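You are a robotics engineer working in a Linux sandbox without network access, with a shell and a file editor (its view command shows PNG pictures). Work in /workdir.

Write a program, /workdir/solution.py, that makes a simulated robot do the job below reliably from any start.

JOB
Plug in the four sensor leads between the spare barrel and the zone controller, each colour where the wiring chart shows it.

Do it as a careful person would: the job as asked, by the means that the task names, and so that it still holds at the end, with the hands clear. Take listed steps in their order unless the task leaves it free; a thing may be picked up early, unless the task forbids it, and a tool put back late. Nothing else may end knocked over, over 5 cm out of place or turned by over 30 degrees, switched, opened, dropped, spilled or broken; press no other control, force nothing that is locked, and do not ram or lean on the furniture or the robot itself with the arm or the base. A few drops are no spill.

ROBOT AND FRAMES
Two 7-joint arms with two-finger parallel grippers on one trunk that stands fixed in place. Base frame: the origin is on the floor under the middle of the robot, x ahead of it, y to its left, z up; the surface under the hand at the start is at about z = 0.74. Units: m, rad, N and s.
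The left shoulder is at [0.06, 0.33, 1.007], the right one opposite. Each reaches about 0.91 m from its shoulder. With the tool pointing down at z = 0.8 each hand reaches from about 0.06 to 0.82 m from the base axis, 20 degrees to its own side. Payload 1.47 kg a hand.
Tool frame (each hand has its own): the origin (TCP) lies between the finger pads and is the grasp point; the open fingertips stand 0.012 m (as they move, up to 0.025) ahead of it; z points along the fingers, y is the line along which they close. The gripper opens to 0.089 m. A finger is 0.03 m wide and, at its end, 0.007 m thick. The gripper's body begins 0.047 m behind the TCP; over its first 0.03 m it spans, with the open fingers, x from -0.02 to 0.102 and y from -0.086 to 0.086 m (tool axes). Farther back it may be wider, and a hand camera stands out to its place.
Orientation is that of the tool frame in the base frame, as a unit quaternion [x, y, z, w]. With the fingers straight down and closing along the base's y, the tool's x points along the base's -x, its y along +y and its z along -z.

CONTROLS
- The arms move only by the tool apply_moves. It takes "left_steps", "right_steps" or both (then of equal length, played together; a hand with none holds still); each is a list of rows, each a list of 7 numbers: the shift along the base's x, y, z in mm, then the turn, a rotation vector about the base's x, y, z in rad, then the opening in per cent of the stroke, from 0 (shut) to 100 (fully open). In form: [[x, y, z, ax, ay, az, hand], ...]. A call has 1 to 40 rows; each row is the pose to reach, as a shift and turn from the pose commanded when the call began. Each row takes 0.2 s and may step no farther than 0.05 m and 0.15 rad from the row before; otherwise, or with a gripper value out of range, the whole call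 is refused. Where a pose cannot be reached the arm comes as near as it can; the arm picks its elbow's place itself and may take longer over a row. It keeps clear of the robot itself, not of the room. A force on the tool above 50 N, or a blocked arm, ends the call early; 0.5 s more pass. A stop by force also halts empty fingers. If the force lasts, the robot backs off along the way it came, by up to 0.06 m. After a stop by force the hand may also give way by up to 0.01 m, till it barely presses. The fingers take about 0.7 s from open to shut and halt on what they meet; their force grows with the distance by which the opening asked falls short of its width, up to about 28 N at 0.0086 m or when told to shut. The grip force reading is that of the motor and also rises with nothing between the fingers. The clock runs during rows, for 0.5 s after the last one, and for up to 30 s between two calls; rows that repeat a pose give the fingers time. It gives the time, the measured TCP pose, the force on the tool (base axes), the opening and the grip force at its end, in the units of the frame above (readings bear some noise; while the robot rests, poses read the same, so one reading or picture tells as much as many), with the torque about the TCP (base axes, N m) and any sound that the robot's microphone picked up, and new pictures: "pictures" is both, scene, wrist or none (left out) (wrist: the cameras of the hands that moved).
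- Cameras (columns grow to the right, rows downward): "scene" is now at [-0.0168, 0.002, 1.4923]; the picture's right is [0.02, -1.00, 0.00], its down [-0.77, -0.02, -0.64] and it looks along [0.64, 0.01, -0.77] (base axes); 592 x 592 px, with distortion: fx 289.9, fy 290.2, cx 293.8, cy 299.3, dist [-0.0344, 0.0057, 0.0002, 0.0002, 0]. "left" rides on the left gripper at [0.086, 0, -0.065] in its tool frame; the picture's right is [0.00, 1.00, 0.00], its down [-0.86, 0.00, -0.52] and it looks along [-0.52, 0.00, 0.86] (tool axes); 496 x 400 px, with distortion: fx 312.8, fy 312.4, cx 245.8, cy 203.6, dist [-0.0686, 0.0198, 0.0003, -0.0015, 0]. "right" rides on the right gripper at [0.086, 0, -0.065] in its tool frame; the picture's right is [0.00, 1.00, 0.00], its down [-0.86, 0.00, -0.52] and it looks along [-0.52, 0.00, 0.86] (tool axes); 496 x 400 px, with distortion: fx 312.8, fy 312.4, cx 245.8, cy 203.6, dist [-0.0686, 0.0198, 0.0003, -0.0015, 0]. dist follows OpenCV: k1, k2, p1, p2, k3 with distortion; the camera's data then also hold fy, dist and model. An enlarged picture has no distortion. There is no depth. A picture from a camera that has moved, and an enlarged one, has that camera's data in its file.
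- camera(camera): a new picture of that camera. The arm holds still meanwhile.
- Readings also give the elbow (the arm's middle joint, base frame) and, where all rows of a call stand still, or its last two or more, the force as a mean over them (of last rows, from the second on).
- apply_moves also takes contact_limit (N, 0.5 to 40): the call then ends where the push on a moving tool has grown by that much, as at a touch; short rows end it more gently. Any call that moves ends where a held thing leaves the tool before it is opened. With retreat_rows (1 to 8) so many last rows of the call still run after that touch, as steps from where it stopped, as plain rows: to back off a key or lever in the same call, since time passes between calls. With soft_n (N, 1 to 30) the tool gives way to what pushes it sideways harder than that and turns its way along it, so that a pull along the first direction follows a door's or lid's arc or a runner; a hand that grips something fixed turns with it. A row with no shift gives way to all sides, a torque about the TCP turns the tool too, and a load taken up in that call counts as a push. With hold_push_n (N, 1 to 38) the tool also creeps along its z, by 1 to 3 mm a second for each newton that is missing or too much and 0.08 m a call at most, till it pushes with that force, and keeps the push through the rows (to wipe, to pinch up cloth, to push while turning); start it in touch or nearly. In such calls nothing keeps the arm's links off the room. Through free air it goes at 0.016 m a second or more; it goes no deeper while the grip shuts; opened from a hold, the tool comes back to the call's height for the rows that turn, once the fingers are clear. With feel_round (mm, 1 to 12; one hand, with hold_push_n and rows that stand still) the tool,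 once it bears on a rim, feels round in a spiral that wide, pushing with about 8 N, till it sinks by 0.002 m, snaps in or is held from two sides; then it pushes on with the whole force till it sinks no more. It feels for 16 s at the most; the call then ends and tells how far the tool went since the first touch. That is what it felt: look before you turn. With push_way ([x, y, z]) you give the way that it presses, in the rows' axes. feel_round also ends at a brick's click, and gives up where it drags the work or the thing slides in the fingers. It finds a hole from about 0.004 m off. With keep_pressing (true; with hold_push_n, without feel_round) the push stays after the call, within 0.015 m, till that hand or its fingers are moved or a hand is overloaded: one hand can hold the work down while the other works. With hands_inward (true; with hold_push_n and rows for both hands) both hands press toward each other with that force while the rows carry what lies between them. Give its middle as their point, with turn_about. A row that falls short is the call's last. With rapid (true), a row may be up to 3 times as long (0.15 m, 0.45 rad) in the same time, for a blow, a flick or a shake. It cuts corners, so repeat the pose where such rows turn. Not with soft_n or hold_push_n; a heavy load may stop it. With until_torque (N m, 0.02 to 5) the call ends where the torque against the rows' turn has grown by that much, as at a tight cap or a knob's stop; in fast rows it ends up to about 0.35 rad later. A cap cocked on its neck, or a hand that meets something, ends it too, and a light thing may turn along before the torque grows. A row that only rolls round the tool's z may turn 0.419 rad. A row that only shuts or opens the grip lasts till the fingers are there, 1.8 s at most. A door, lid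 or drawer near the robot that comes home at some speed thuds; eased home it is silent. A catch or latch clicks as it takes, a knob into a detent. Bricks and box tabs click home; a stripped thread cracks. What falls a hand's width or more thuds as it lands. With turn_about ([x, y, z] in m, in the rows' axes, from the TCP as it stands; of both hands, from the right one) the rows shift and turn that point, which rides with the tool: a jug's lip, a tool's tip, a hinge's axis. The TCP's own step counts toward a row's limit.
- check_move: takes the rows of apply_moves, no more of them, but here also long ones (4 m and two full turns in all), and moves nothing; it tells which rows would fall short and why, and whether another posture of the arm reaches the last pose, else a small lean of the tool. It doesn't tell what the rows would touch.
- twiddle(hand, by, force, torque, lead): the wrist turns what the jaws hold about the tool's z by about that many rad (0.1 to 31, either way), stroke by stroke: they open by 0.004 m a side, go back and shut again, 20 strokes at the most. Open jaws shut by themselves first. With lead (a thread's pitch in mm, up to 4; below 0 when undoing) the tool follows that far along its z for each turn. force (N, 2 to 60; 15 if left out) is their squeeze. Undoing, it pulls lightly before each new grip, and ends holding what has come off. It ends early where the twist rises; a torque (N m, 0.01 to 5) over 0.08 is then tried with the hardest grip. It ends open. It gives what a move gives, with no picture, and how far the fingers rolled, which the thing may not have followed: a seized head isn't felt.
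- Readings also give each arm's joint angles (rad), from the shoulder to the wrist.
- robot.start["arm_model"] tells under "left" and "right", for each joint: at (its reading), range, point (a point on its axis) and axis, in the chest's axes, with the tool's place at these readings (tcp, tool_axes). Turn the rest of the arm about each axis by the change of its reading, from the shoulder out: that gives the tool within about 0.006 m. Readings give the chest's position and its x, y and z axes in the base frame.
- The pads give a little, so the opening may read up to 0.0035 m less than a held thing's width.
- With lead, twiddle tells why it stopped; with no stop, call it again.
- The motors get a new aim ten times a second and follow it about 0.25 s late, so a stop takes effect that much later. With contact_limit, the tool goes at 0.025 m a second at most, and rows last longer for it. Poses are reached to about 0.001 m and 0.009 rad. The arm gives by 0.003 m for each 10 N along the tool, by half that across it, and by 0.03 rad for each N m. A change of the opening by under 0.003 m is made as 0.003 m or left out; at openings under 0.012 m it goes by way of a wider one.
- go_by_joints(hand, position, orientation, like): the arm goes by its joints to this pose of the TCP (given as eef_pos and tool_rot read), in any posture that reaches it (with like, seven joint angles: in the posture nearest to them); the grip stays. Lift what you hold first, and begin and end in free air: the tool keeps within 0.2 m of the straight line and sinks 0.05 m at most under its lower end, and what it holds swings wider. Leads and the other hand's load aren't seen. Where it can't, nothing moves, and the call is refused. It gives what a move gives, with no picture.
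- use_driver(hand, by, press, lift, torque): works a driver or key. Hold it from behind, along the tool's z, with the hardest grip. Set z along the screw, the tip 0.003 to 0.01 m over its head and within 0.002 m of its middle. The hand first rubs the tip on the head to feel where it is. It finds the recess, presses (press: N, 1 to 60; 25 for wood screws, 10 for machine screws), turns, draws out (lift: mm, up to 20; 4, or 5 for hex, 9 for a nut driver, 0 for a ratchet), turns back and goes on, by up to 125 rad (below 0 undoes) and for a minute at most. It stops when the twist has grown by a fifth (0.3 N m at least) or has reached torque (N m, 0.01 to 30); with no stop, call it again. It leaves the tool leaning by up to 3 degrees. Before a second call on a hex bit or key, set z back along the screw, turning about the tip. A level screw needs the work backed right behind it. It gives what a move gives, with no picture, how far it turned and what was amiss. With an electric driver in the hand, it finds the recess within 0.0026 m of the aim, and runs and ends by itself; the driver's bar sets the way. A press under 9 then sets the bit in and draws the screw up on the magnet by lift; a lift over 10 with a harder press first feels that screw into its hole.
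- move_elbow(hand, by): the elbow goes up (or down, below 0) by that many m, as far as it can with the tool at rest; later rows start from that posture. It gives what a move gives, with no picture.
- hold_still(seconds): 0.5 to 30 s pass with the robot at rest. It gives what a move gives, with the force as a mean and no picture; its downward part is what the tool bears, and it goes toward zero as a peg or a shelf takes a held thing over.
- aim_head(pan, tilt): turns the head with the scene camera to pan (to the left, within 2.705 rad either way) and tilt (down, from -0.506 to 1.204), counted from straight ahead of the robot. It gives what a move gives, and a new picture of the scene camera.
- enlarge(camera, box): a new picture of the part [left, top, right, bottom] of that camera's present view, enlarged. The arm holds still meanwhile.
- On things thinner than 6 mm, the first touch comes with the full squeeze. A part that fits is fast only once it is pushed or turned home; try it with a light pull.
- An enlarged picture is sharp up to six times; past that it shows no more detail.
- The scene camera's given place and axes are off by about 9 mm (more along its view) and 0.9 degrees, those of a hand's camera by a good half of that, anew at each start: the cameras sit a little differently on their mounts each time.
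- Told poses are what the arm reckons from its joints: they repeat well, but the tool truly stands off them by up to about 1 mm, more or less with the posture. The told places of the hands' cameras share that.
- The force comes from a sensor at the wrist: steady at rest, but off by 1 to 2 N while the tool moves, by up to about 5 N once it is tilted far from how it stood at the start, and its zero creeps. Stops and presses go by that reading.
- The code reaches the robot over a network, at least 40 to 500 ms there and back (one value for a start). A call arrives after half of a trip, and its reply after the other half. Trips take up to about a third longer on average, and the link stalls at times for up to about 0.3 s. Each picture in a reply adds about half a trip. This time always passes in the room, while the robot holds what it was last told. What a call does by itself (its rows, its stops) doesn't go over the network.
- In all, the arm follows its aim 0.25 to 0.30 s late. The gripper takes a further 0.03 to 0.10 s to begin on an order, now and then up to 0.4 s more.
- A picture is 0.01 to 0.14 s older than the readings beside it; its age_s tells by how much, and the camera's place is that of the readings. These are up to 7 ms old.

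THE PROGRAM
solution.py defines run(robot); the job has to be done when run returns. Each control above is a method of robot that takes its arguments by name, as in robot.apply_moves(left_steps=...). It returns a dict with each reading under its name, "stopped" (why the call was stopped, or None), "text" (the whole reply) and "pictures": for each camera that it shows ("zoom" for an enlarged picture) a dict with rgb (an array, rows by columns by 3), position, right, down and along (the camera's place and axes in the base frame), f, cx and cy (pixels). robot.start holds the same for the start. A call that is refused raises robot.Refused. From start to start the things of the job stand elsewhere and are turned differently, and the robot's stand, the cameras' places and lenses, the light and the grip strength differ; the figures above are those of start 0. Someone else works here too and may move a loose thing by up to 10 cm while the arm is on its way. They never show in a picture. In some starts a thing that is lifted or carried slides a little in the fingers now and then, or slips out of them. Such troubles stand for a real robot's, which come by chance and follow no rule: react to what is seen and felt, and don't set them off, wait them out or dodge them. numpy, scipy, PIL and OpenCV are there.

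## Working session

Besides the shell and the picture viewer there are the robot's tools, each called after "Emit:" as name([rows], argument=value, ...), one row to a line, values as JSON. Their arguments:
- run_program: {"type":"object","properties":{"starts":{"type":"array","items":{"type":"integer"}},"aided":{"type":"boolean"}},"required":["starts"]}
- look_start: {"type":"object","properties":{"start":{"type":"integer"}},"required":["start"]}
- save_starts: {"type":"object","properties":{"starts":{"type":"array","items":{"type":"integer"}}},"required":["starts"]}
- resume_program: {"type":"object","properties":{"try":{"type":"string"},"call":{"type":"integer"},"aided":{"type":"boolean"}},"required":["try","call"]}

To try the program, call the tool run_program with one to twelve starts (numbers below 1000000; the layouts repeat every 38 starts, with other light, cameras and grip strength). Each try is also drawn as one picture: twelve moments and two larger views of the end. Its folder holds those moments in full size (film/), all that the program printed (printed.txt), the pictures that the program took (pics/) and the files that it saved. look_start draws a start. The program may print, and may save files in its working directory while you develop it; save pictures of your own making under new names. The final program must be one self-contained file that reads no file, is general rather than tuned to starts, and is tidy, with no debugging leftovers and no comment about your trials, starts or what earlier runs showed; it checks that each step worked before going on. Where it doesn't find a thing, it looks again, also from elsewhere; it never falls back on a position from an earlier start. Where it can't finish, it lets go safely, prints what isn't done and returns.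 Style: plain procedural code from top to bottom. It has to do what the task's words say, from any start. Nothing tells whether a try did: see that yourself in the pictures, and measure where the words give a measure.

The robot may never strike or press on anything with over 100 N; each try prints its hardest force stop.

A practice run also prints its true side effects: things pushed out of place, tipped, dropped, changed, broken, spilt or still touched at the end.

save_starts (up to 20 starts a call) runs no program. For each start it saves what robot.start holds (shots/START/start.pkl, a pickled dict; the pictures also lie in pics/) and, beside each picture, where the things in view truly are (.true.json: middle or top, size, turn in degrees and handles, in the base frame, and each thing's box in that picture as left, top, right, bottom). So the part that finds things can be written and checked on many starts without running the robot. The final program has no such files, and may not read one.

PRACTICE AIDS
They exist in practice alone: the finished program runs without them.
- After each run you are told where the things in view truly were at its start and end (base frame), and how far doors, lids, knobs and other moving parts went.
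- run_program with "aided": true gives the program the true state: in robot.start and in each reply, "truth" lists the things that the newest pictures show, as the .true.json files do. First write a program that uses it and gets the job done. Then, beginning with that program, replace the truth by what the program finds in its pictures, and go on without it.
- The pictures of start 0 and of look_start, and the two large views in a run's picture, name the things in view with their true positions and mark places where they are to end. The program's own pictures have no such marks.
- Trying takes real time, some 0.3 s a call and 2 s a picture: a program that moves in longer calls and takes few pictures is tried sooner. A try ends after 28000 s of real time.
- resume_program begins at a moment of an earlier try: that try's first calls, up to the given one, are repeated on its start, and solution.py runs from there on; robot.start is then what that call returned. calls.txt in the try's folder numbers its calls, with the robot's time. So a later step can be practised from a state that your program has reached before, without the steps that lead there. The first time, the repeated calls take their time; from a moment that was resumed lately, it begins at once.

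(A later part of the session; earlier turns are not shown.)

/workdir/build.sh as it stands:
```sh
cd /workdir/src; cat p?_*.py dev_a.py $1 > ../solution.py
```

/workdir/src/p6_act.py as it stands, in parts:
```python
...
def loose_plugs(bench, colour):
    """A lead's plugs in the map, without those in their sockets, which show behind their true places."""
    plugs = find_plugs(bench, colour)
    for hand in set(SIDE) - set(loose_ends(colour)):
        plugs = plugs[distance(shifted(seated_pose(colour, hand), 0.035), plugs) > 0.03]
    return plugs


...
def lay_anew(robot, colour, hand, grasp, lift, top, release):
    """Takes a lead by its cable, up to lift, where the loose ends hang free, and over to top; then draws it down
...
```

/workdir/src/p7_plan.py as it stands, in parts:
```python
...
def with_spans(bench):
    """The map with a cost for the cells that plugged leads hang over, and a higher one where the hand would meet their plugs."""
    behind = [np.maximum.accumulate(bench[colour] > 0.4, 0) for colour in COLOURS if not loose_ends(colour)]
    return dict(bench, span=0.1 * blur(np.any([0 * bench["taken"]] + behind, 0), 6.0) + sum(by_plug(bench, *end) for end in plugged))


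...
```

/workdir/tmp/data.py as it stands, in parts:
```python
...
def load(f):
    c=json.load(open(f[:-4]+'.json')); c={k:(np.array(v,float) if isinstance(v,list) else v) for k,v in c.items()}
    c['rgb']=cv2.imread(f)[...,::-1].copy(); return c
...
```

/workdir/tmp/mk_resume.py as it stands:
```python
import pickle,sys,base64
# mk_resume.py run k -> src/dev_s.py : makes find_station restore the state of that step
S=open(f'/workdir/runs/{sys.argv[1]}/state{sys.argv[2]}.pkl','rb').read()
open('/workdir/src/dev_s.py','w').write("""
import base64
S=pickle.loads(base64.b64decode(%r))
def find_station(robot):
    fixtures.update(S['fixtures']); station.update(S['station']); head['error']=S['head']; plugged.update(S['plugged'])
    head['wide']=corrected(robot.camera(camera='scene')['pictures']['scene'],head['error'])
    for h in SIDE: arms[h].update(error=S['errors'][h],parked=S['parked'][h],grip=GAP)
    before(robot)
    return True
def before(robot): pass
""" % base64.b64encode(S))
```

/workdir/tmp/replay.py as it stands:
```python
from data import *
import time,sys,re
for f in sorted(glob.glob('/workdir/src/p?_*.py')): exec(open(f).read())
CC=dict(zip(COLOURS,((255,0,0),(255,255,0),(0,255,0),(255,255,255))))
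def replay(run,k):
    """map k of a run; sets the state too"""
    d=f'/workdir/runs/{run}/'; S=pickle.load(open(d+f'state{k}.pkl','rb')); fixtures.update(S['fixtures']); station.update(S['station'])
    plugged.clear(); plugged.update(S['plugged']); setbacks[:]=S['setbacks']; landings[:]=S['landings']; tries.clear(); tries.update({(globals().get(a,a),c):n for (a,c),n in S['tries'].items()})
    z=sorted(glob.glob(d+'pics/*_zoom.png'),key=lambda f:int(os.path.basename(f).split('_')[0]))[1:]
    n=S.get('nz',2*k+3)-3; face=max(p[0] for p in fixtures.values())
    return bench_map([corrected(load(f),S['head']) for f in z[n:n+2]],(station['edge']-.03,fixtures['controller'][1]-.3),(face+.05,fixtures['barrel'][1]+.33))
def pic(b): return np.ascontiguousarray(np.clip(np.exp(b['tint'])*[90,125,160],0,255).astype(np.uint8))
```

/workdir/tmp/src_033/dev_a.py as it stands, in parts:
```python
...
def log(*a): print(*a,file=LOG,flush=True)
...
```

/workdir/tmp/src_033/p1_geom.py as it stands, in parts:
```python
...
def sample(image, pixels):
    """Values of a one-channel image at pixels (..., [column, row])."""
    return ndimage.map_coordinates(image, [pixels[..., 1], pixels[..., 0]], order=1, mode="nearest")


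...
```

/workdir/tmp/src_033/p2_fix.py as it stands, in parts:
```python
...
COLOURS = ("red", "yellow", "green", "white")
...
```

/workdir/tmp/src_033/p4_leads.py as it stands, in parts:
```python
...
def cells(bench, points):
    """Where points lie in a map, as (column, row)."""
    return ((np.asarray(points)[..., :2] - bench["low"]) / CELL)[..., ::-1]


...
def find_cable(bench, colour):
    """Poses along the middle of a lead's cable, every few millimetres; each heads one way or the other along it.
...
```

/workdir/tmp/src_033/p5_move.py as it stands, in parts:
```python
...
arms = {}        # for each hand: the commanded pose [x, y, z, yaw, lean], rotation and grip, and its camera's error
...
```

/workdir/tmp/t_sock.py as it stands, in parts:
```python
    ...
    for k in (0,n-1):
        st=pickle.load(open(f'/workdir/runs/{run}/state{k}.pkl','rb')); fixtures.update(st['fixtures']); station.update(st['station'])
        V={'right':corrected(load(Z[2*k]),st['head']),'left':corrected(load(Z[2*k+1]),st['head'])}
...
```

View /workdir/runs/033_start56/maps.png

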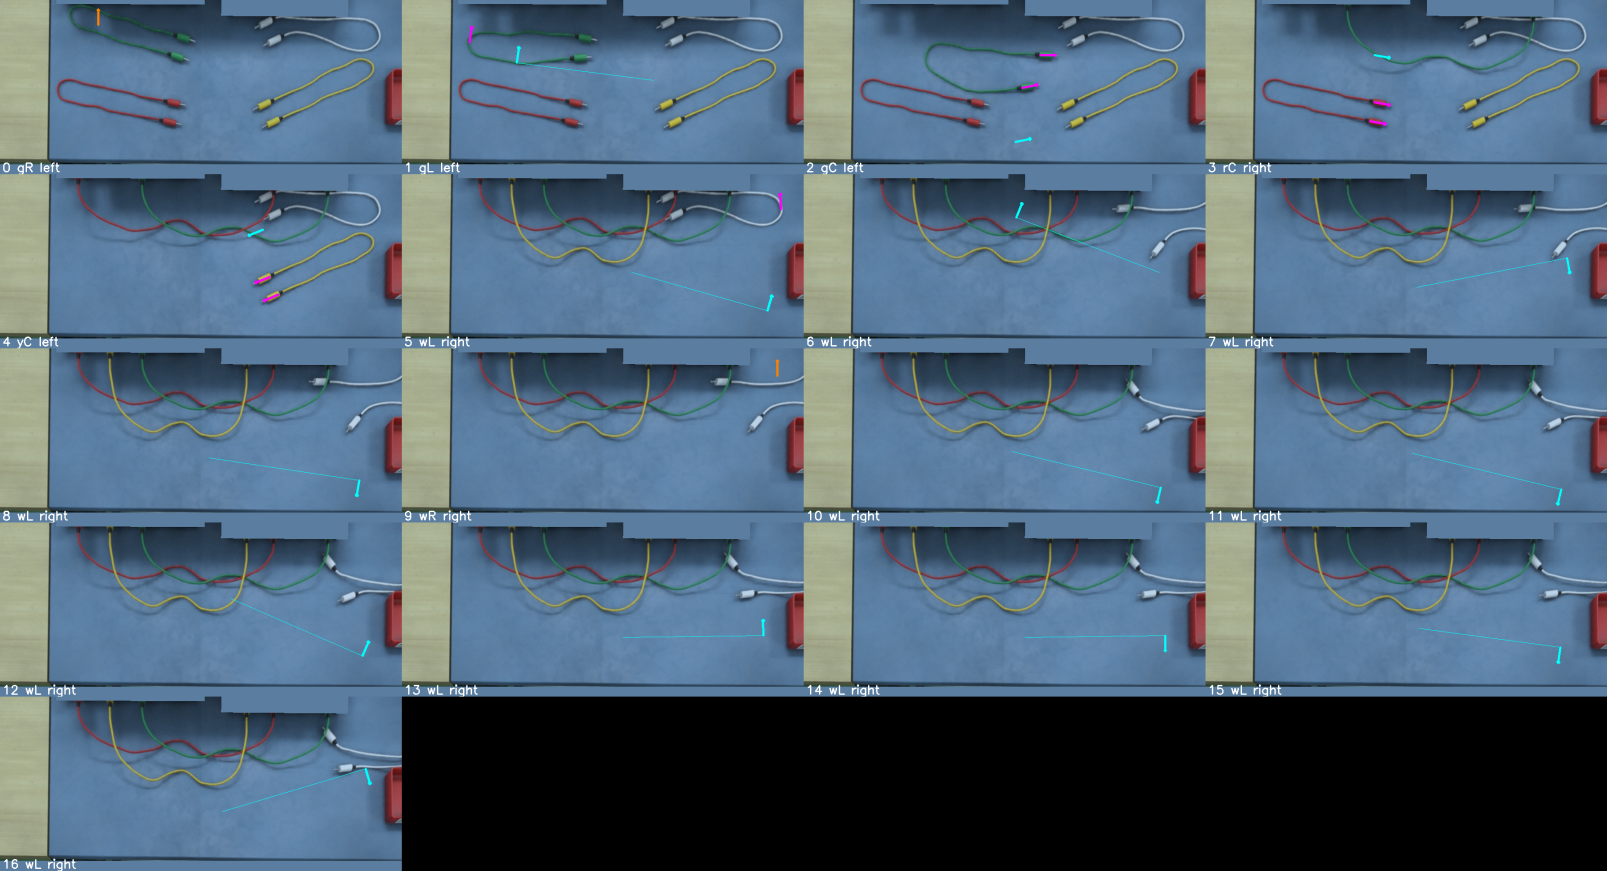

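```bash
cd /workdir/tmp; python mk_resume.py 033_start56 5; cat >> ../src/dev_s.py <<'E'
def before(robot):
    global take
    arms['right'].update(grip=0,taken_at=np.r_[arms['right']['pose'][:2],arms['right']['pose'][3]])
    t=take; take=lambda *a: True
    lay_anew(robot,'white','right',np.array([0.51189978,-0.40867481,4.32]),np.array([0.439,-0.3118,1.13248]),np.array([0.37132928,-0.07780888,1.10248784]),np.array([0.28689978,-0.37867481,-15.675])); take=t
E
cd ..; ./build.sh dev_s.py; python -c "import solution"
```

```text
(no output)
```

Emit:
resume_program(try="033_start56", call=268)

```text
start 56: the program ran to its end; ended at 1567 s after 407 calls; force stops 0; side effects: none; picture: runs/034_start56/film.png
truly, at the start (base frame, m): red sensor lead middle [0.371, 0.193, 0.743]; red sensor plug middle [0.319, 0.053, 0.746], turned 109.0 degrees; red sensor plug middle [0.362, 0.043, 0.746], turned 165.0 degrees; yellow sensor lead middle [0.406, -0.295, 0.743]; yellow sensor plug middle [0.32, -0.173, 0.746], turned -157.0 degrees; yellow sensor plug middle [0.36, -0.154, 0.746], turned -158.0 degrees; green sensor lead middle [0.53, 0.171, 0.743]; green sensor plug middle [0.464, 0.037, 0.746], turned 150.0 degrees; green sensor plug middle [0.507, 0.024, 0.746], turned 4.0 degrees; white sensor lead middle [0.531, -0.306, 0.743]; white sensor plug middle [0.503, -0.174, 0.746], turned -160.0 degrees; white sensor plug middle [0.542, -0.155, 0.746], turned 31.0 degrees; red scrap tray middle [0.375, -0.482, 0.755], turned -90.0 degrees
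truly, at the end (base frame, m): red sensor lead middle [0.49, 0.027, 0.762]; red sensor plug middle [0.548, 0.242, 0.802], turned -91.0 degrees; red sensor plug middle [0.548, -0.168, 0.778], turned -91.0 degrees; yellow sensor lead middle [0.443, 0.031, 0.779]; yellow sensor plug middle [0.548, -0.11, 0.778], turned 90.0 degrees; yellow sensor plug middle [0.548, 0.176, 0.802], turned 80.0 degrees; green sensor lead middle [0.468, -0.087, 0.773]; green sensor plug middle [0.548, -0.284, 0.778], turned -90.0 degrees; green sensor plug middle [0.548, 0.111, 0.802], turned 90.0 degrees; white sensor lead middle [0.462, -0.055, 0.788]; white sensor plug middle [0.548, -0.226, 0.778], turned 86.0 degrees; white sensor plug middle [0.548, 0.045, 0.802], turned 86.0 degrees; red scrap tray middle [0.375, -0.482, 0.755], turned -90.0 degrees; brass die middle [0.41, -0.667, 0.848], turned -90.0 degrees; knurled die nut middle [0.41, -0.667, 0.811], turned -90.0 degrees; red tape gun middle [0.439, 0.612, 0.769], turned 5.0 degrees
8 gL (low) (take) gR wC gL yL (low) rL rC gL (low) yL (low) (take) yL yC x gR gL (hover) (look) (take) gL gC 1566.7
```

```bash
cd /workdir; cut -c1-220 runs/034_start56/log.txt | head -120
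```

```text
    4 r  [0.321, -0.2575, 0.9832] -16 0 -0 o 0.0032 
    5 r  [0.2869, -0.3781, 0.8054] -16 0 -0 o 0.0032 
  on_edge False 1891 0 0.039
0 call 15 gL 2.68 left (0.496 0.005 44) (0.355 -0.066 1) (0.451 0.260 -16)
    21 l cont3 [0.4936, -0.0019, 0.7694] 51 -0 0 o 0.0228  STOP row 9 
  FAILED lower
  FAILED take
1 call 27 gR 2.84 right (0.505 -0.004 -0)
    28 r  [0.475, -0.0028, 0.8493] -0 -20 0 o 0.0 
    33 r  [0.4302, -0.0034, 0.8498] -0 -20 0 o 0.0 
    36 r  [0.3588, -0.2534, 0.9599] -1 -17 -0 o 0.022  right hand out of reach, approached as far as the arm can: row 2 (row 2: joint 1, 7 at its end (1 is at the shoulder); short by 0.012 m and 0.017 rad)
    38 by joints right []
2 call 40 wC 2.67 right(0.299 -0.162 -253) left(0.397 -0.171 107) (0.239 -0.207 -253)
    47 r cont3 [0.3028, -0.1613, 0.767] 105 -6 0 o 0.022  STOP row 10
    48 r  [0.3028, -0.1613, 0.767] 105 -6 0 o 0.0127 
    58 l  [0.3982, -0.1691, 0.7671] 101 -6 0 o 0.0127 
    65 r  [0.5074, -0.2272, 0.7985] -0 -6 -0 o 0.0127 
  press 66 r True 5/2 6/3 9/3 10/4 10/7 11/9 12/10 15/9* 16/10 16/14 16/1 | yz 2.6,-0.1 2.3,-0.5 2.5,-0.5
    80 l  [0.5081, 0.045, 0.8222] -1 -6 0 o 0.0127 
  press 81 l True 4/0 6/2 7/3 9/4 10/5 11/7 12/10 12/12 13/14 15/13 17/14* 17/18 17/20 17/1 | yz 0.3,-0.3 -0.1,-0.2 0.2,-0.0
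    101 by joints right []
3 call 103 gL 2.29 right (0.455 -0.028 52) (0.380 -0.381 1) (0.485 -0.058 -18)
    109 r cont3 [0.4569, -0.0342, 0.7676] 49 0 -0 o 0.0217  STOP row 10
    110 r  [0.4571, -0.0344, 0.7679] 49 0 0 o 0.004 
    112 r cont6 [0.4487, -0.0431, 0.9854] 49 0 0 o 0.0032  heard: thud STOP row 8 
    114 r cont6 [0.332, -0.0282, 0.8974] 49 -1 -0 o 0.0032  STOP row 8 
4 call 124 yL 3.37 left (0.447 -0.054 113) (0.379 0.026 1) (0.312 0.186 113)
    130 l cont3 [0.4454, -0.0487, 0.7655] 111 0 0 o 0.0217  STOP row 10
    131 l  [0.4454, -0.0487, 0.7655] 111 0 -0 o 0.0047 
    133 l cont6 [0.426, -0.0296, 0.8832] 111 0 -0 o 0.0047  STOP row 3 
    135 l cont6 [0.4196, -0.0475, 0.8605] 111 0 -0 o 0.0047  stopped in row 2 (left hand): the held thing left the tool; the commanded pose is now the measured one
    137 l cont6 [0.3745, -0.0522, 0.8563] 112 1 -0 o 0.0047  STOP row 3 
    139 l cont3 [0.3737, -0.0512, 0.7777] 112 0 -0 o 0.0047  STOP row 6 
  FAILED lower
5 call 145 rL 3.05 left (0.365 -0.097 -31) (0.420 -0.156 1) (0.320 -0.097 -31)
    151 l cont3 [0.3653, -0.0966, 0.7656] -34 0 0 o 0.0217  STOP row 10
    152 l  [0.3652, -0.0965, 0.7655] -34 0 0 o 0.0032 
    156 l  [0.3596, -0.1209, 0.8665] -31 -0 0 o 0.0032 
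    157 l  [0.3186, -0.0971, 0.805] -31 -0 0 o 0.0032 
  on_edge False 190 0 0.118
6 call 167 rC 3.00 right(0.358 -0.117 -12) None
    174 r  [0.3613, -0.1201, 0.7677] -13 -6 -0 o 0.0127 
    180 r  [0.5088, -0.1699, 0.7996] -1 -6 -0 o 0.0127 
    181 r cont3 [0.5214, -0.1696, 0.799] -1 -6 -0 o 0.0127  STOP row 12
  press 181 r True 2/2 4/2 5/4 7/4 9/6 10/9 10/12 10/13 11/15 14/14 15/15* 15/18 15/22 15/0 | yz 1.1,-0.4 2.5,-0.3 2.5,0.1
7 call 201 gL 3.73 right (0.404 -0.013 39) (0.491 -0.353 1) (0.494 -0.013 -1)
    209 r cont3 [0.3941, -0.0241, 0.7678] 44 -0 -0 o 0.0217  STOP row 10
    210 r  [0.3942, -0.0241, 0.7678] 44 -0 -0 o 0.0029 
    214 r  [0.4927, -0.1492, 0.9944] -1 -0 -0 o 0.0029  heard: thud
    215 r  [0.4942, -0.013, 0.8055] -1 -0 -0 o 0.0029 
    217 r cont3 [0.4945, -0.0128, 0.7719] -1 -0 -0 o 0.0029  STOP row 10
  FAILED lower
  on_edge False 787 82 -0.008
8 call 225 yL 3.92 left (0.459 -0.173 -54) (0.419 -0.206 1) (0.339 -0.098 -54)
    233 l cont3 [0.4731, -0.1898, 0.7711] -53 0 0 o 0.0224  STOP row 9 
  FAILED lower
  FAILED take
    239 by joints left []
9 call 241 yL 3.13 right (0.424 -0.105 -245) (0.390 -0.063 1) (0.304 0.120 -245)
    248 r cont3 [0.4218, -0.106, 0.7656] 117 0 0 o 0.0217  STOP row 10
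    249 r  [0.4217, -0.106, 0.7655] 117 0 0 o 0.0029 
    253 r  [0.338, 0.0471, 0.9174] 115 0 -0 o 0.0029 
    254 r  [0.3035, 0.1201, 0.8052] 115 0 -0 o 0.0029 
  on_edge False 411 0 0.108
10 call 265 yC 2.33 right(0.309 -0.097 -136) None
    271 r cont3 [0.3104, -0.0977, 0.7672] -136 -6 -0 o 0.0228  STOP row 10
    272 r  [0.3104, -0.0978, 0.7673] -136 -6 -0 o 0.0127 
    278 r  [0.5087, -0.1116, 0.7983] -1 -6 0 o 0.0127 
    279 r cont3 [0.5195, -0.1116, 0.7986] -1 -6 0 o 0.0127  STOP row 10
  press 279 r False 0/4 -0/7 -0/12 -0/0 | yz 0.2,-0.4 0.2,-0.9 0.4,-1.0
    284 r  [0.5078, -0.1119, 0.7986] -0 -6 -0 o 0.0127 
    285 r cont3 [0.5204, -0.1105, 0.7984] 0 -6 0 o 0.0127  STOP row 12
    286 r hold9 feel5 [0.5293, -0.1088, 0.7996] 1 -4 -3 o 0.0127  the right tool went since the first touch: [0.0062, 0.0007, 0.0009]
    287 r  [0.5287, -0.1088, 0.7984] -1 -6 -0 o 0.0127 
  press 287 r True 9/14 10/19 10/22 14/17* 14/22 14/22 14/10 | yz 2.8,-0.3 2.4,-0.3 2.3,-0.4
11 call 300 gR 2.55 right (0.534 -0.028 -0)
    301 r  [0.5045, -0.0284, 0.8506] -0 -20 0 o 0.0 
    306 r  [0.4599, -0.0278, 0.8506] -1 -20 0 o 0.0 
12 call 311 gL 1.81 left (0.427 -0.164 -56) (0.388 0.223 1) (0.412 -0.104 4)
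    313 l  [0.4182, -0.1174, 0.865] -51 0 0 o 0.0224  left hand out of reach, approached as far as the arm can: row 14 (row 14: joint 1 at its end (1 is at the shoulder); short by 0.012 m and 0.017 rad)
  FAILED hover
  FAILED look_closely
  FAILED take
    317 by joints left []
13 call 319 gL 2.12 right (0.421 -0.144 -271) (0.352 -0.003 1) (0.406 -0.339 -171)
    327 r  [0.429, -0.1475, 0.7659] 86 -0 0 o 0.0036 
    331 r  [0.3843, -0.2055, 0.9945] -171 -0 0 o 0.0032 
    332 r  [0.4066, -0.3399, 0.806] -171 -0 0 o 0.0032 
  on_edge False 1680 110 -0.008
14 call 343 gC 0.82 right(0.305 -0.213 -206) left(0.395 -0.076 95) (0.305 -0.258 -206)
    351 r  [0.3089, -0.2146, 0.7676] 150 -6 0 o 0.0127 
    361 l  [0.3988, -0.0738, 0.7673] 93 -6 -0 o 0.0127 
    367 r  [0.5073, -0.2862, 0.7994] -0 -6 0 o 0.0127 
    368 r cont3 [0.5197, -0.2858, 0.7995] -0 -6 0 o 0.0127  STOP row 12
  press 368 r True 1/4 4/2 5/4 6/4 8/6 9/8 9/10 10/12 11/13 13/13 14/13* 15/17 15/20 15/0 | yz 0.1,-0.1 2.5,0.0 2.1,0.3
    385 l  [0.5092, 0.1112, 0.8233] -0 -6 0 o 0.0127 
  press 386 l True 5/2 6/3 7/6 9/5 10/7 10/9 11/13 11/14 12/17 15/14* 16/16 16/19 16/-0 | yz 0.2,0.1 0.0,0.5 0.1,0.4
    405 by joints right []
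15 call 407 END []
{'barrel': array([ 0.56  ,  0.1435, -0.25  ]), 'controller': array([ 0.559, -0.199, -0.5  ])} {'edge': np.float64(0.23299999999999993), 'end': np.float64(0.3255), 'wiring': {'red': {'barrel': 0, 'controller': 1}, 'yellow
```

View /workdir/runs/034_start56/maps.png

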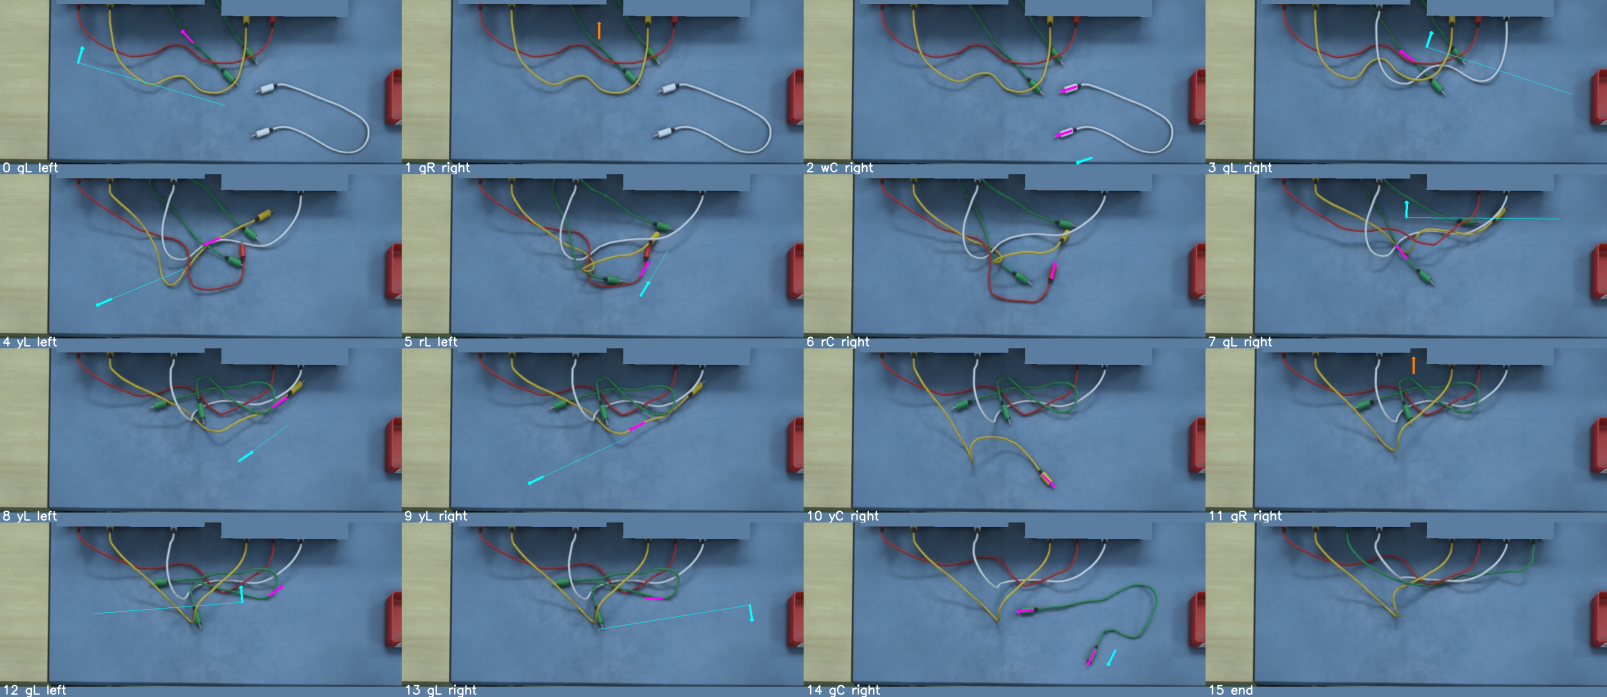

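View /workdir/runs/034_start56/film.png

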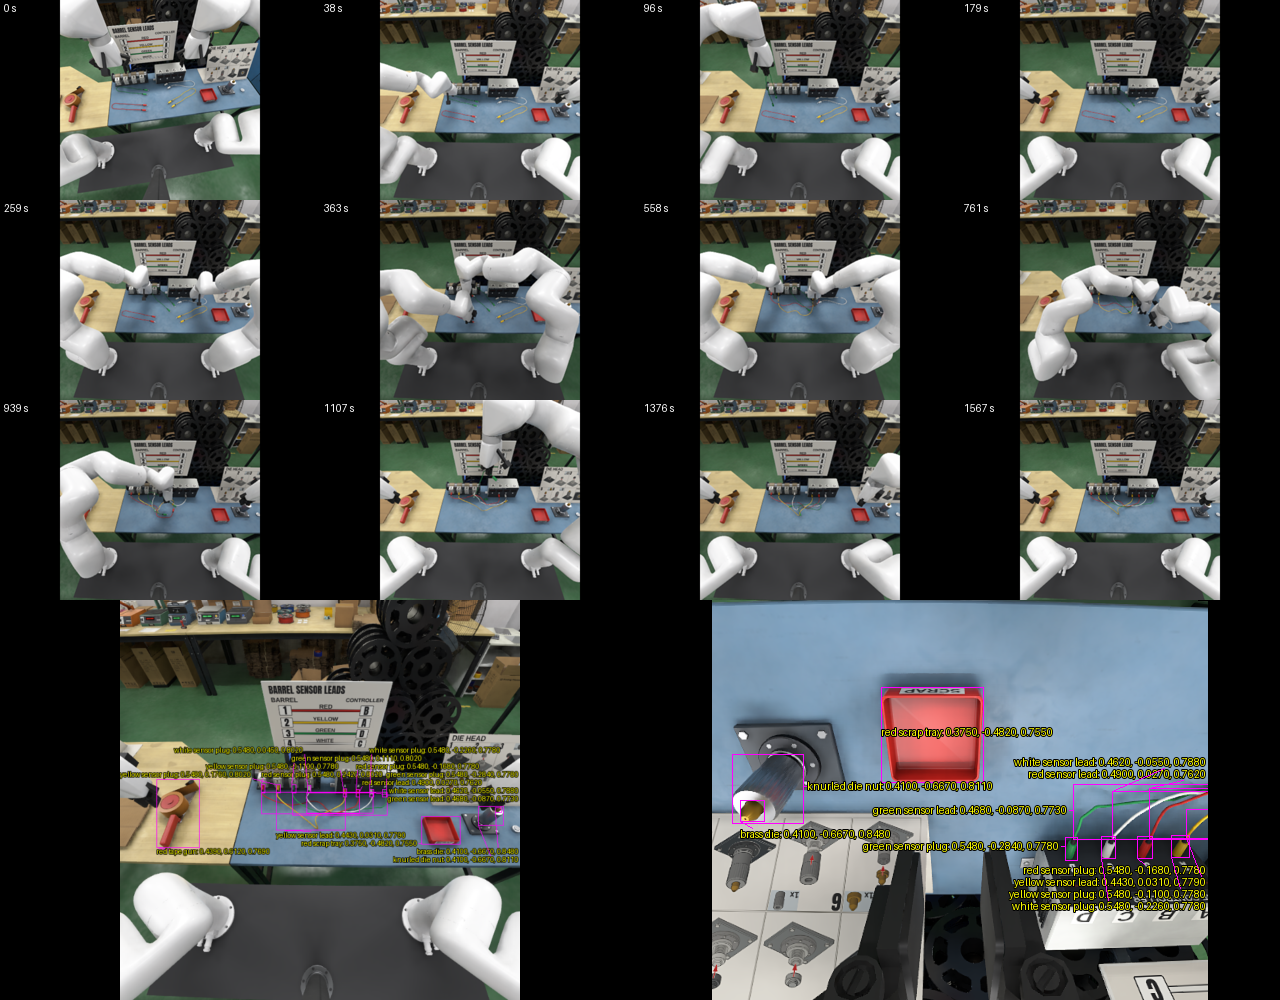

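```bash
cd /workdir; ls runs/034_start56 runs/034_start56/film | head -60; head -5 runs/034_start56/calls.txt; sed -n 60,130p runs/034_start56/calls.txt | tr '\n' ';' | cut -c1-2500; echo; sed -n 60,130p runs/033_start56/calls.txt | tr '\n' ';' | cut -c1-2500
```

```text
runs/034_start56:
calls.txt
film
film.png
log.txt
maps.png
pics
press.pkl
printed.txt
solution.py
state0.pkl
state1.pkl
state10.pkl
state11.pkl
state12.pkl
state13.pkl
state14.pkl
state15.pkl
state2.pkl
state3.pkl
state4.pkl
state5.pkl
state6.pkl
state7.pkl
state8.pkl
state9.pkl

runs/034_start56/film:
00_0s.png
01_38s.png
02_96s.png
03_179s.png
04_259s.png
05_363s.png
06_558s.png
07_761s.png
08_939s.png
09_1107s.png
10_1376s.png
11_1567s.png
1 1.9 s apply_moves
2 3.8 s apply_moves
3 5.1 s aim_head
4 10.5 s apply_moves
5 10.7 s camera
60 176.8 s apply_moves;61 178.8 s go_by_joints;62 179.0 s enlarge;63 179.3 s enlarge;64 187.1 s apply_moves;65 191.8 s apply_moves;66 195.8 s apply_moves;67 196.0 s camera;68 197.1 s apply_moves;69 200.5 s apply_moves;70 203.3 s apply_moves;71 204.6 s apply_moves;72 208.7 s apply_moves;73 208.8 s check_move;74 214.4 s apply_moves;75 216.8 s apply_moves;76 220.3 s apply_moves;77 220.5 s camera;78 221.8 s apply_moves;79 225.4 s apply_moves;80 228.3 s apply_moves;81 229.6 s apply_moves;82 233.6 s apply_moves;83 240.1 s apply_moves;84 243.8 s apply_moves;85 247.4 s apply_moves;86 251.6 s apply_moves;87 253.8 s apply_moves;88 255.6 s apply_moves;89 258.9 s apply_moves;90 260.3 s apply_moves;91 261.6 s apply_moves;92 263.0 s apply_moves;93 264.3 s apply_moves;94 265.7 s apply_moves;95 267.0 s apply_moves;96 268.4 s apply_moves;97 269.7 s apply_moves;98 271.0 s apply_moves;99 272.4 s apply_moves;100 273.7 s apply_moves;101 275.2 s apply_moves;102 276.4 s apply_moves;103 277.7 s apply_moves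;104 279.7 s apply_moves;105 283.0 s apply_moves;106 284.4 s apply_moves;107 285.7 s apply_moves;108 287.0 s apply_moves;109 288.4 s apply_moves;110 289.7 s apply_moves;111 291.1 s apply_moves;112 292.4 s apply_moves;113 293.7 s apply_moves;114 295.1 s apply_moves;115 296.4 s apply_moves;116 297.8 s apply_moves;117 299.1 s apply_moves;118 300.6 s apply_moves;119 301.8 s apply_moves;120 303.4 s apply_moves;121 307.8 s apply_moves;122 311.0 s apply_moves;123 311.9 s apply_moves;124 316.7 s go_by_joints;125 316.9 s enlarge;126 317.1 s enlarge;127 322.8 s apply_moves;128 326.7 s apply_moves;129 326.9 s camera;130 328.1 s apply_moves;

60 166.5 s apply_moves;61 167.9 s go_by_joints;62 168.1 s enlarge;63 168.3 s enlarge;64 176.1 s apply_moves;65 180.9 s apply_moves;66 184.8 s apply_moves;67 185.0 s camera;68 186.1 s apply_moves;69 189.5 s apply_moves;70 192.3 s apply_moves;71 193.6 s apply_moves;72 197.7 s apply_moves;73 197.9 s check_move;74 203.4 s apply_moves;75 205.8 s apply_moves;76 209.3 s apply_moves;77 209.5 s camera;78 210.8 s apply_moves;79 214.3 s apply_moves;80 217.0 s apply_moves;81 218.1 s apply_moves;82 222.2 s apply_moves;83 228.6 s apply_moves;84 232.4 s apply_moves;85 235.9 s apply_moves;86 240.2 s apply_moves;87 242.4 s apply_moves;88 244.1 s apply_moves;89 247.5 s apply_moves;90 248.8 s apply_moves;91 250.2 s apply_moves;92 251.5 s apply_moves;93 252.8 s apply_moves;94 254.2 s apply_moves;95 255.5 s apply_moves;96 256.9 s apply_moves;97 258.2 s apply_moves;98 259.6 s apply_moves;99 260.9 s apply_moves;100 262.2 s apply_moves;101 263.8 s apply_moves;102 264.9 s apply_moves;103 266.3 s apply_moves;104 268.2 s apply_moves;105 271.3 s apply_moves;106 272.6 s apply_moves;107 274.0 s apply_moves;108 275.3 s apply_moves;109 276.6 s apply_moves;110 278.0 s apply_moves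;111 279.3 s apply_moves;112 280.7 s apply_moves;113 282.0 s apply_moves;114 283.4 s apply_moves;115 284.7 s apply_moves;116 286.0 s apply_moves;117 287.4 s apply_moves;118 288.9 s apply_moves;119 290.1 s apply_moves;120 291.6 s apply_moves;121 294.3 s apply_moves;122 296.8 s apply_moves;123 297.7 s apply_moves;124 299.1 s go_by_joints;125 299.3 s enlarge;126 299.6 s enlarge;127 305.3 s apply_moves;128 309.2 s apply_moves;129 309.4 s camera;130 310.5 s apply_moves;
```

```bash
cd /workdir; python -c "
import cv2,numpy as np
ims=[cv2.imread('runs/034_start56/film/'+f) for f in ('03_179s.png','04_259s.png','05_363s.png','06_558s.png')]
print(ims[0].shape)
H,W=ims[0].shape[:2]
o=[cv2.resize(i[int(H*.35):int(H*.68),int(W*.25):int(W*.85)],None,fx=2,fy=2,interpolation=cv2.INTER_CUBIC) for i in ims]
cv2.imwrite('tmp/v034.png',np.vstack([np.hstack(o[:2]),np.hstack(o[2:])]))"; grep -E "press.*True" runs/034_start56/log.txt | wc -l
```

```text
(400, 640, 3)
6
```

View /workdir/tmp/v034.png

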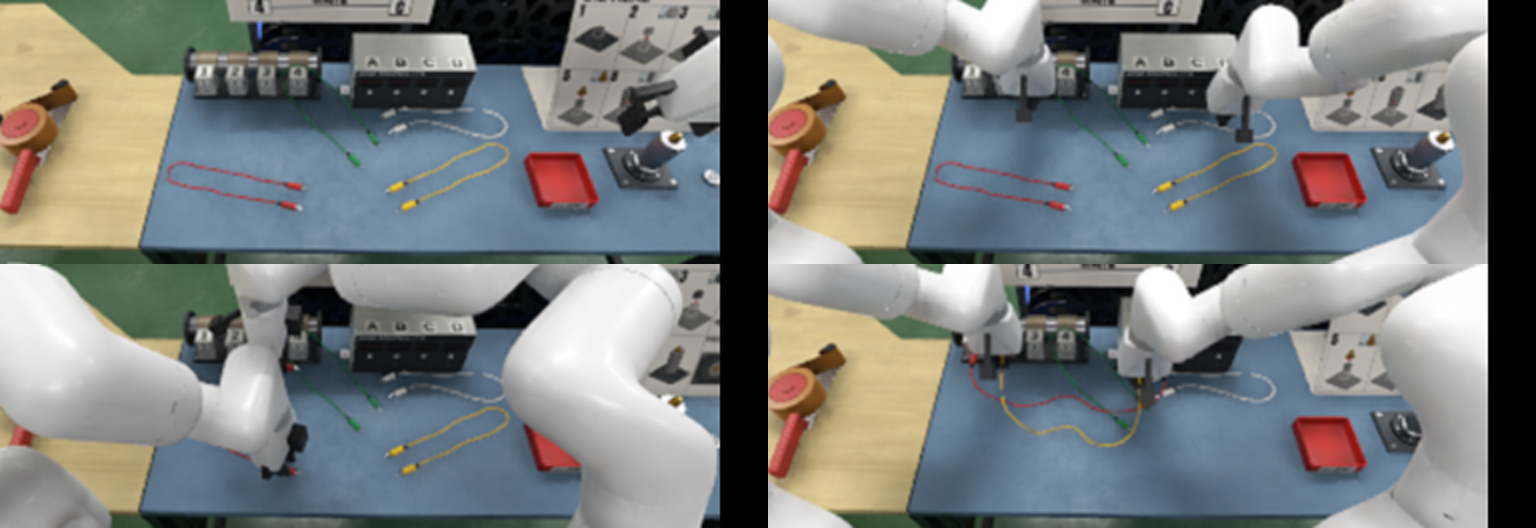

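```bash
cd /workdir; cd tmp; cat > t_under.py <<'E'
from replay import *
for d in sorted(glob.glob('/workdir/runs/029_*')+glob.glob('/workdir/runs/030_*')+glob.glob('/workdir/runs/033_*')):
    run=os.path.basename(d); L=open(d+'/log.txt').read().split('\n'); cur=None; blocks=[]
    for l in L:
        m=re.match(r'(\d+) call (\d+) (\w)(\w) ',l)
        if m: blocks.append([m,l,[]])
        elif blocks: blocks[-1][2].append(l)
    for m,l,rest in blocks:
        k=int(m[1])
        if m[4]!='L' or k>6: continue
        S=pickle.load(open(d+f'/state{k}.pkl','rb'))
        if not S['plugged']: continue
        try: b=with_spans(replay(run,k))
        except Exception as e: print(run,k,'ERR',e); continue
        col=[c for c in COLOURS if c[0]==m[3]][0]; p=loose_plugs(b,col)[:2]; c=find_cable(b,col)
        sp=sample(b['span'],cells(b,p)) if len(p) else []
        print(run,k,m[3],np.round(sp,2),'%.2f'%np.mean(sample(b['span'],cells(b,c))>.05),l[l.index('('):][:60],'SNAG' if any('cont6' in r and 'STOP' in r for r in rest) else '')
E
python t_under.py
```

```text
029_start0 2 w [0.1 0.1] 0.51 (0.583 -0.233 9) (0.497 -0.036 1) (0.388 -0.323 -21) 
029_start0 3 w [0.1 0.1] 0.49 (0.583 -0.233 10) (0.494 -0.035 1) (0.388 -0.323 -20) 
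029_start0 6 g [0.4  0.23] 0.71 (0.570 0.397 194) (0.444 0.033 1) (0.420 0.337 184) 
029_start11 5 w [0.  0.1] 0.42 (0.436 -0.263 3) (0.331 -0.052 1) (0.406 -0.368 13) 
029_start16 3 w [0.1 0.1] 0.65 (0.545 -0.204 -5) (0.437 0.086 1) (0.515 -0.204 15) 
029_start16 6 y [0.03 0.  ] 0.00 (0.524 -0.355 -120) (0.441 -0.356 1) (0.494 -0.040 -10) 
029_start17 3 w [0. 0.] 0.00 (0.255 -0.187 12) (0.318 0.072 1) (0.330 -0.247 2) 
029_start17 6 y [0.1 0. ] 0.07 (0.334 -0.348 -130) (0.281 -0.292 1) (0.439 -0.018 -30) 
029_start22 2 r [0.02 0.  ] 0.00 (0.529 0.398 189) (0.458 -0.014 1) (0.409 0.293 189) 
029_start22 4 g [0.21 0.46] 0.56 (0.524 0.224 -4) (0.466 -0.016 1) (0.434 0.299 6) 
029_start27 4 w [0.5 0.7] 0.65 (0.564 -0.409 -360) (0.375 -0.088 1) (0.534 -0.364 -330) 
029_start28 2 g [0.1  0.24] 0.40 (0.547 0.223 61) (0.527 0.242 1) (0.532 -0.077 181) 
029_start29 3 g [0.1 0.1] 0.73 (0.569 0.247 42) (0.519 -0.036 1) (0.449 0.277 12) 
029_start29 4 g [0.  0.1] 0.12 (0.470 0.277 301) (0.524 0.289 1) (0.530 -0.023 181) 
029_start29 5 g [0. 0.] 0.57 (0.551 -0.020 28) (0.474 0.285 1) (0.566 -0.005 18) 
029_start29 6 r [0. 0.] 0.00 (0.353 0.435 201) (0.447 0.073 1) (0.443 0.375 181) 
029_start31 3 g [0.5 0.5] 0.71 (0.519 0.371 42) (0.425 0.047 1) (0.414 0.371 2) 
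029_start34 3 w [0.43] 0.48 (0.564 -0.272 4) (0.504 -0.047 1) (0.369 -0.317 -26) 
029_start34 5 g [0.1  0.13] 0.26 (0.484 0.402 -4) (0.451 0.031 1) (0.364 0.327 16) 
029_start5 2 g [0.   0.43] 0.03 (0.588 0.317 73) (0.459 0.066 1) (0.558 0.392 -17) 
029_start7 3 g [0.1 0.1] 0.62 (0.443 0.134 32) (0.369 0.322 1) (0.323 -0.001 172) 
029_start7 6 y [0. 0.] 0.00 (0.269 -0.353 -11) (0.305 0.211 1) (0.449 -0.053 29) 
030_start39 3 w [0.5] 0.51 (0.575 -0.434 -328) (0.387 -0.117 1) (0.545 -0.374 -328) 
030_start40 4 w [0.01 0.5 ] 0.49 (0.451 -0.400 -252) (0.430 -0.082 1) (0.316 -0.370 -202) 
030_start41 4 r [0. 0.] 0.00 (0.274 0.381 149) (0.402 -0.045 1) (0.349 0.291 189) 
030_start42 4 w [0.] 0.62 (0.580 -0.319 4) (0.450 -0.008 1) (0.415 -0.319 -6) 
030_start44 2 r [0. 0.] 0.00 (0.424 0.505 166) (0.375 0.109 1) (0.289 0.400 196) 
030_start44 6 w [0.  0.1] 0.06 (0.284 -0.128 4) (0.335 0.097 1) (0.359 -0.218 4) 
030_start46 3 g [0.35 0.35] 0.06 (0.324 0.383 254) (0.360 0.096 1) (0.339 0.413 184) 
030_start46 5 y [0.  0.1] 0.01 (0.337 -0.262 -39) (0.351 0.124 1) (0.412 -0.202 11) 
030_start47 2 w [0.1 0.1] 0.63 (0.540 -0.240 3) (0.451 -0.025 1) (0.360 -0.315 -17) 
030_start47 5 w [0. 0.] 0.00 (0.327 -0.307 -200) (0.478 -0.060 1) (0.327 -0.322 -210) 
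030_start48 2 w [0.1  0.29] 0.60 (0.623 -0.366 20) (0.481 -0.012 1) (0.428 -0.321 -10) 
030_start48 4 w [0.5  0.69] 0.66 (0.624 -0.364 18) (0.479 -0.013 1) (0.414 -0.319 -12) 
030_start50 2 w [0.5 0.5] 0.66 (0.404 -0.356 -8) (0.294 0.152 1) (0.359 -0.146 12) 
030_start51 3 w [0.86] 0.40 (0.400 -0.292 -112) (0.355 -0.357 1) (0.310 -0.037 -172) 
030_start51 4 w [0. 0.] 0.00 (0.221 -0.119 -40) (0.396 -0.387 1) (0.341 -0.074 -170) 
030_start52 2 g [0.1 0.1] 0.73 (0.470 0.420 39) (0.387 0.070 1) (0.335 0.390 9) 
030_start52 5 w [0.5  0.23] 0.28 (0.397 -0.206 14) (0.369 0.051 1) (0.337 -0.266 -6) 
030_start53 1 g [0.  0.1] 0.67 (0.457 0.338 223) (0.399 0.032 1) (0.382 0.353 183) 
030_start53 4 w [0.1  0.34] 0.71 (0.389 -0.040 -91) (0.347 -0.260 1) (0.404 0.035 -191) 
030_start53 5 w [0. 0.] 0.20 (0.404 0.038 -0) (0.381 -0.305 1) (0.434 -0.007 -10) 
033_start56 5 w [0.5 0.8] 0.64 (0.512 -0.409 4) (0.371 -0.078 1) (0.287 -0.379 -16) SNAG
033_start56 6 w [0.  0.5] 0.12 (0.553 -0.489 -41) (0.372 -0.356 1) (0.493 -0.039 -21) 
033_start57 4 w [0.   0.35] 0.31 (0.391 -0.343 -162) (0.321 -0.319 1) (0.436 -0.028 -22) 
033_start58 4 w [0.47] 0.63 (0.539 -0.466 -316) (0.334 -0.365 1) (0.419 -0.076 -196) 
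033_start58 5 w [0.4  0.21] 0.08 (0.489 -0.528 -90) (0.336 0.018 1) (0.279 -0.318 -190) 
033_start59 1 w [0.   0.02] 0.01 (0.435 -0.122 -308) (0.535 -0.282 1) (0.525 0.058 -178) 
033_start59 2 g [0.  0.1] 0.20 (0.515 0.447 133) (0.433 0.048 1) (0.470 0.357 173) 
033_start61 1 y [0. 0.] 0.00 (0.287 -0.475 -140) (0.274 -0.020 1) (0.272 -0.340 -180) 
033_start61 3 w [0.   0.08] 0.06 (0.280 -0.467 -166) (0.332 -0.129 1) (0.250 -0.422 -196) 
033_start61 4 w [0. 0.] 0.00 (0.248 -0.433 -179) (0.288 -0.100 1) (0.293 -0.418 -179) 
033_start62 3 g [0.1 0.1] 0.52 (0.352 0.208 -15) (0.320 0.036 1) (0.292 0.358 5) 
033_start63 3 y [0. 0.] 0.00 (0.573 -0.235 -3) (0.430 0.116 1) (0.528 -0.205 17) 
033_start64 1 g [0.41 0.5 ] 0.35 (0.463 0.247 62) (0.462 0.053 1) (0.343 0.352 22) 
033_start68 3 g [0.1 0.1] 0.54 (0.440 0.145 -4) (0.473 0.009 1) (0.440 0.325 6) 
033_start70 2 w [0.17 0.61] 0.12 (0.551 -0.360 -157) (0.484 -0.002 1) (0.446 -0.315 -187) 
033_start70 4 g [0.5  0.31] 0.20 (0.448 0.320 83) (0.455 0.056 1) (0.388 0.350 13) 
033_start71 6 w [0.8  0.06] 0.59 (0.503 -0.453 -365) (0.324 -0.163 1) (0.503 -0.423 -325) 
033_start73 2 y [0. 0.] 0.04 (0.401 -0.204 -7) (0.369 0.412 1) (0.446 0.081 13) 
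033_start73 3 w [0.] 0.00 (0.440 0.070 15) (0.367 0.065 1) (0.395 -0.245 5) 
033_start73 4 g [0.  0.1] 0.81 (0.494 0.304 44) (0.396 0.035 1) (0.374 0.349 4) 
033_start73 5 g [0. 0.] 0.00 (0.389 0.345 183) (0.322 0.085 1) (0.464 0.360 153) 
```

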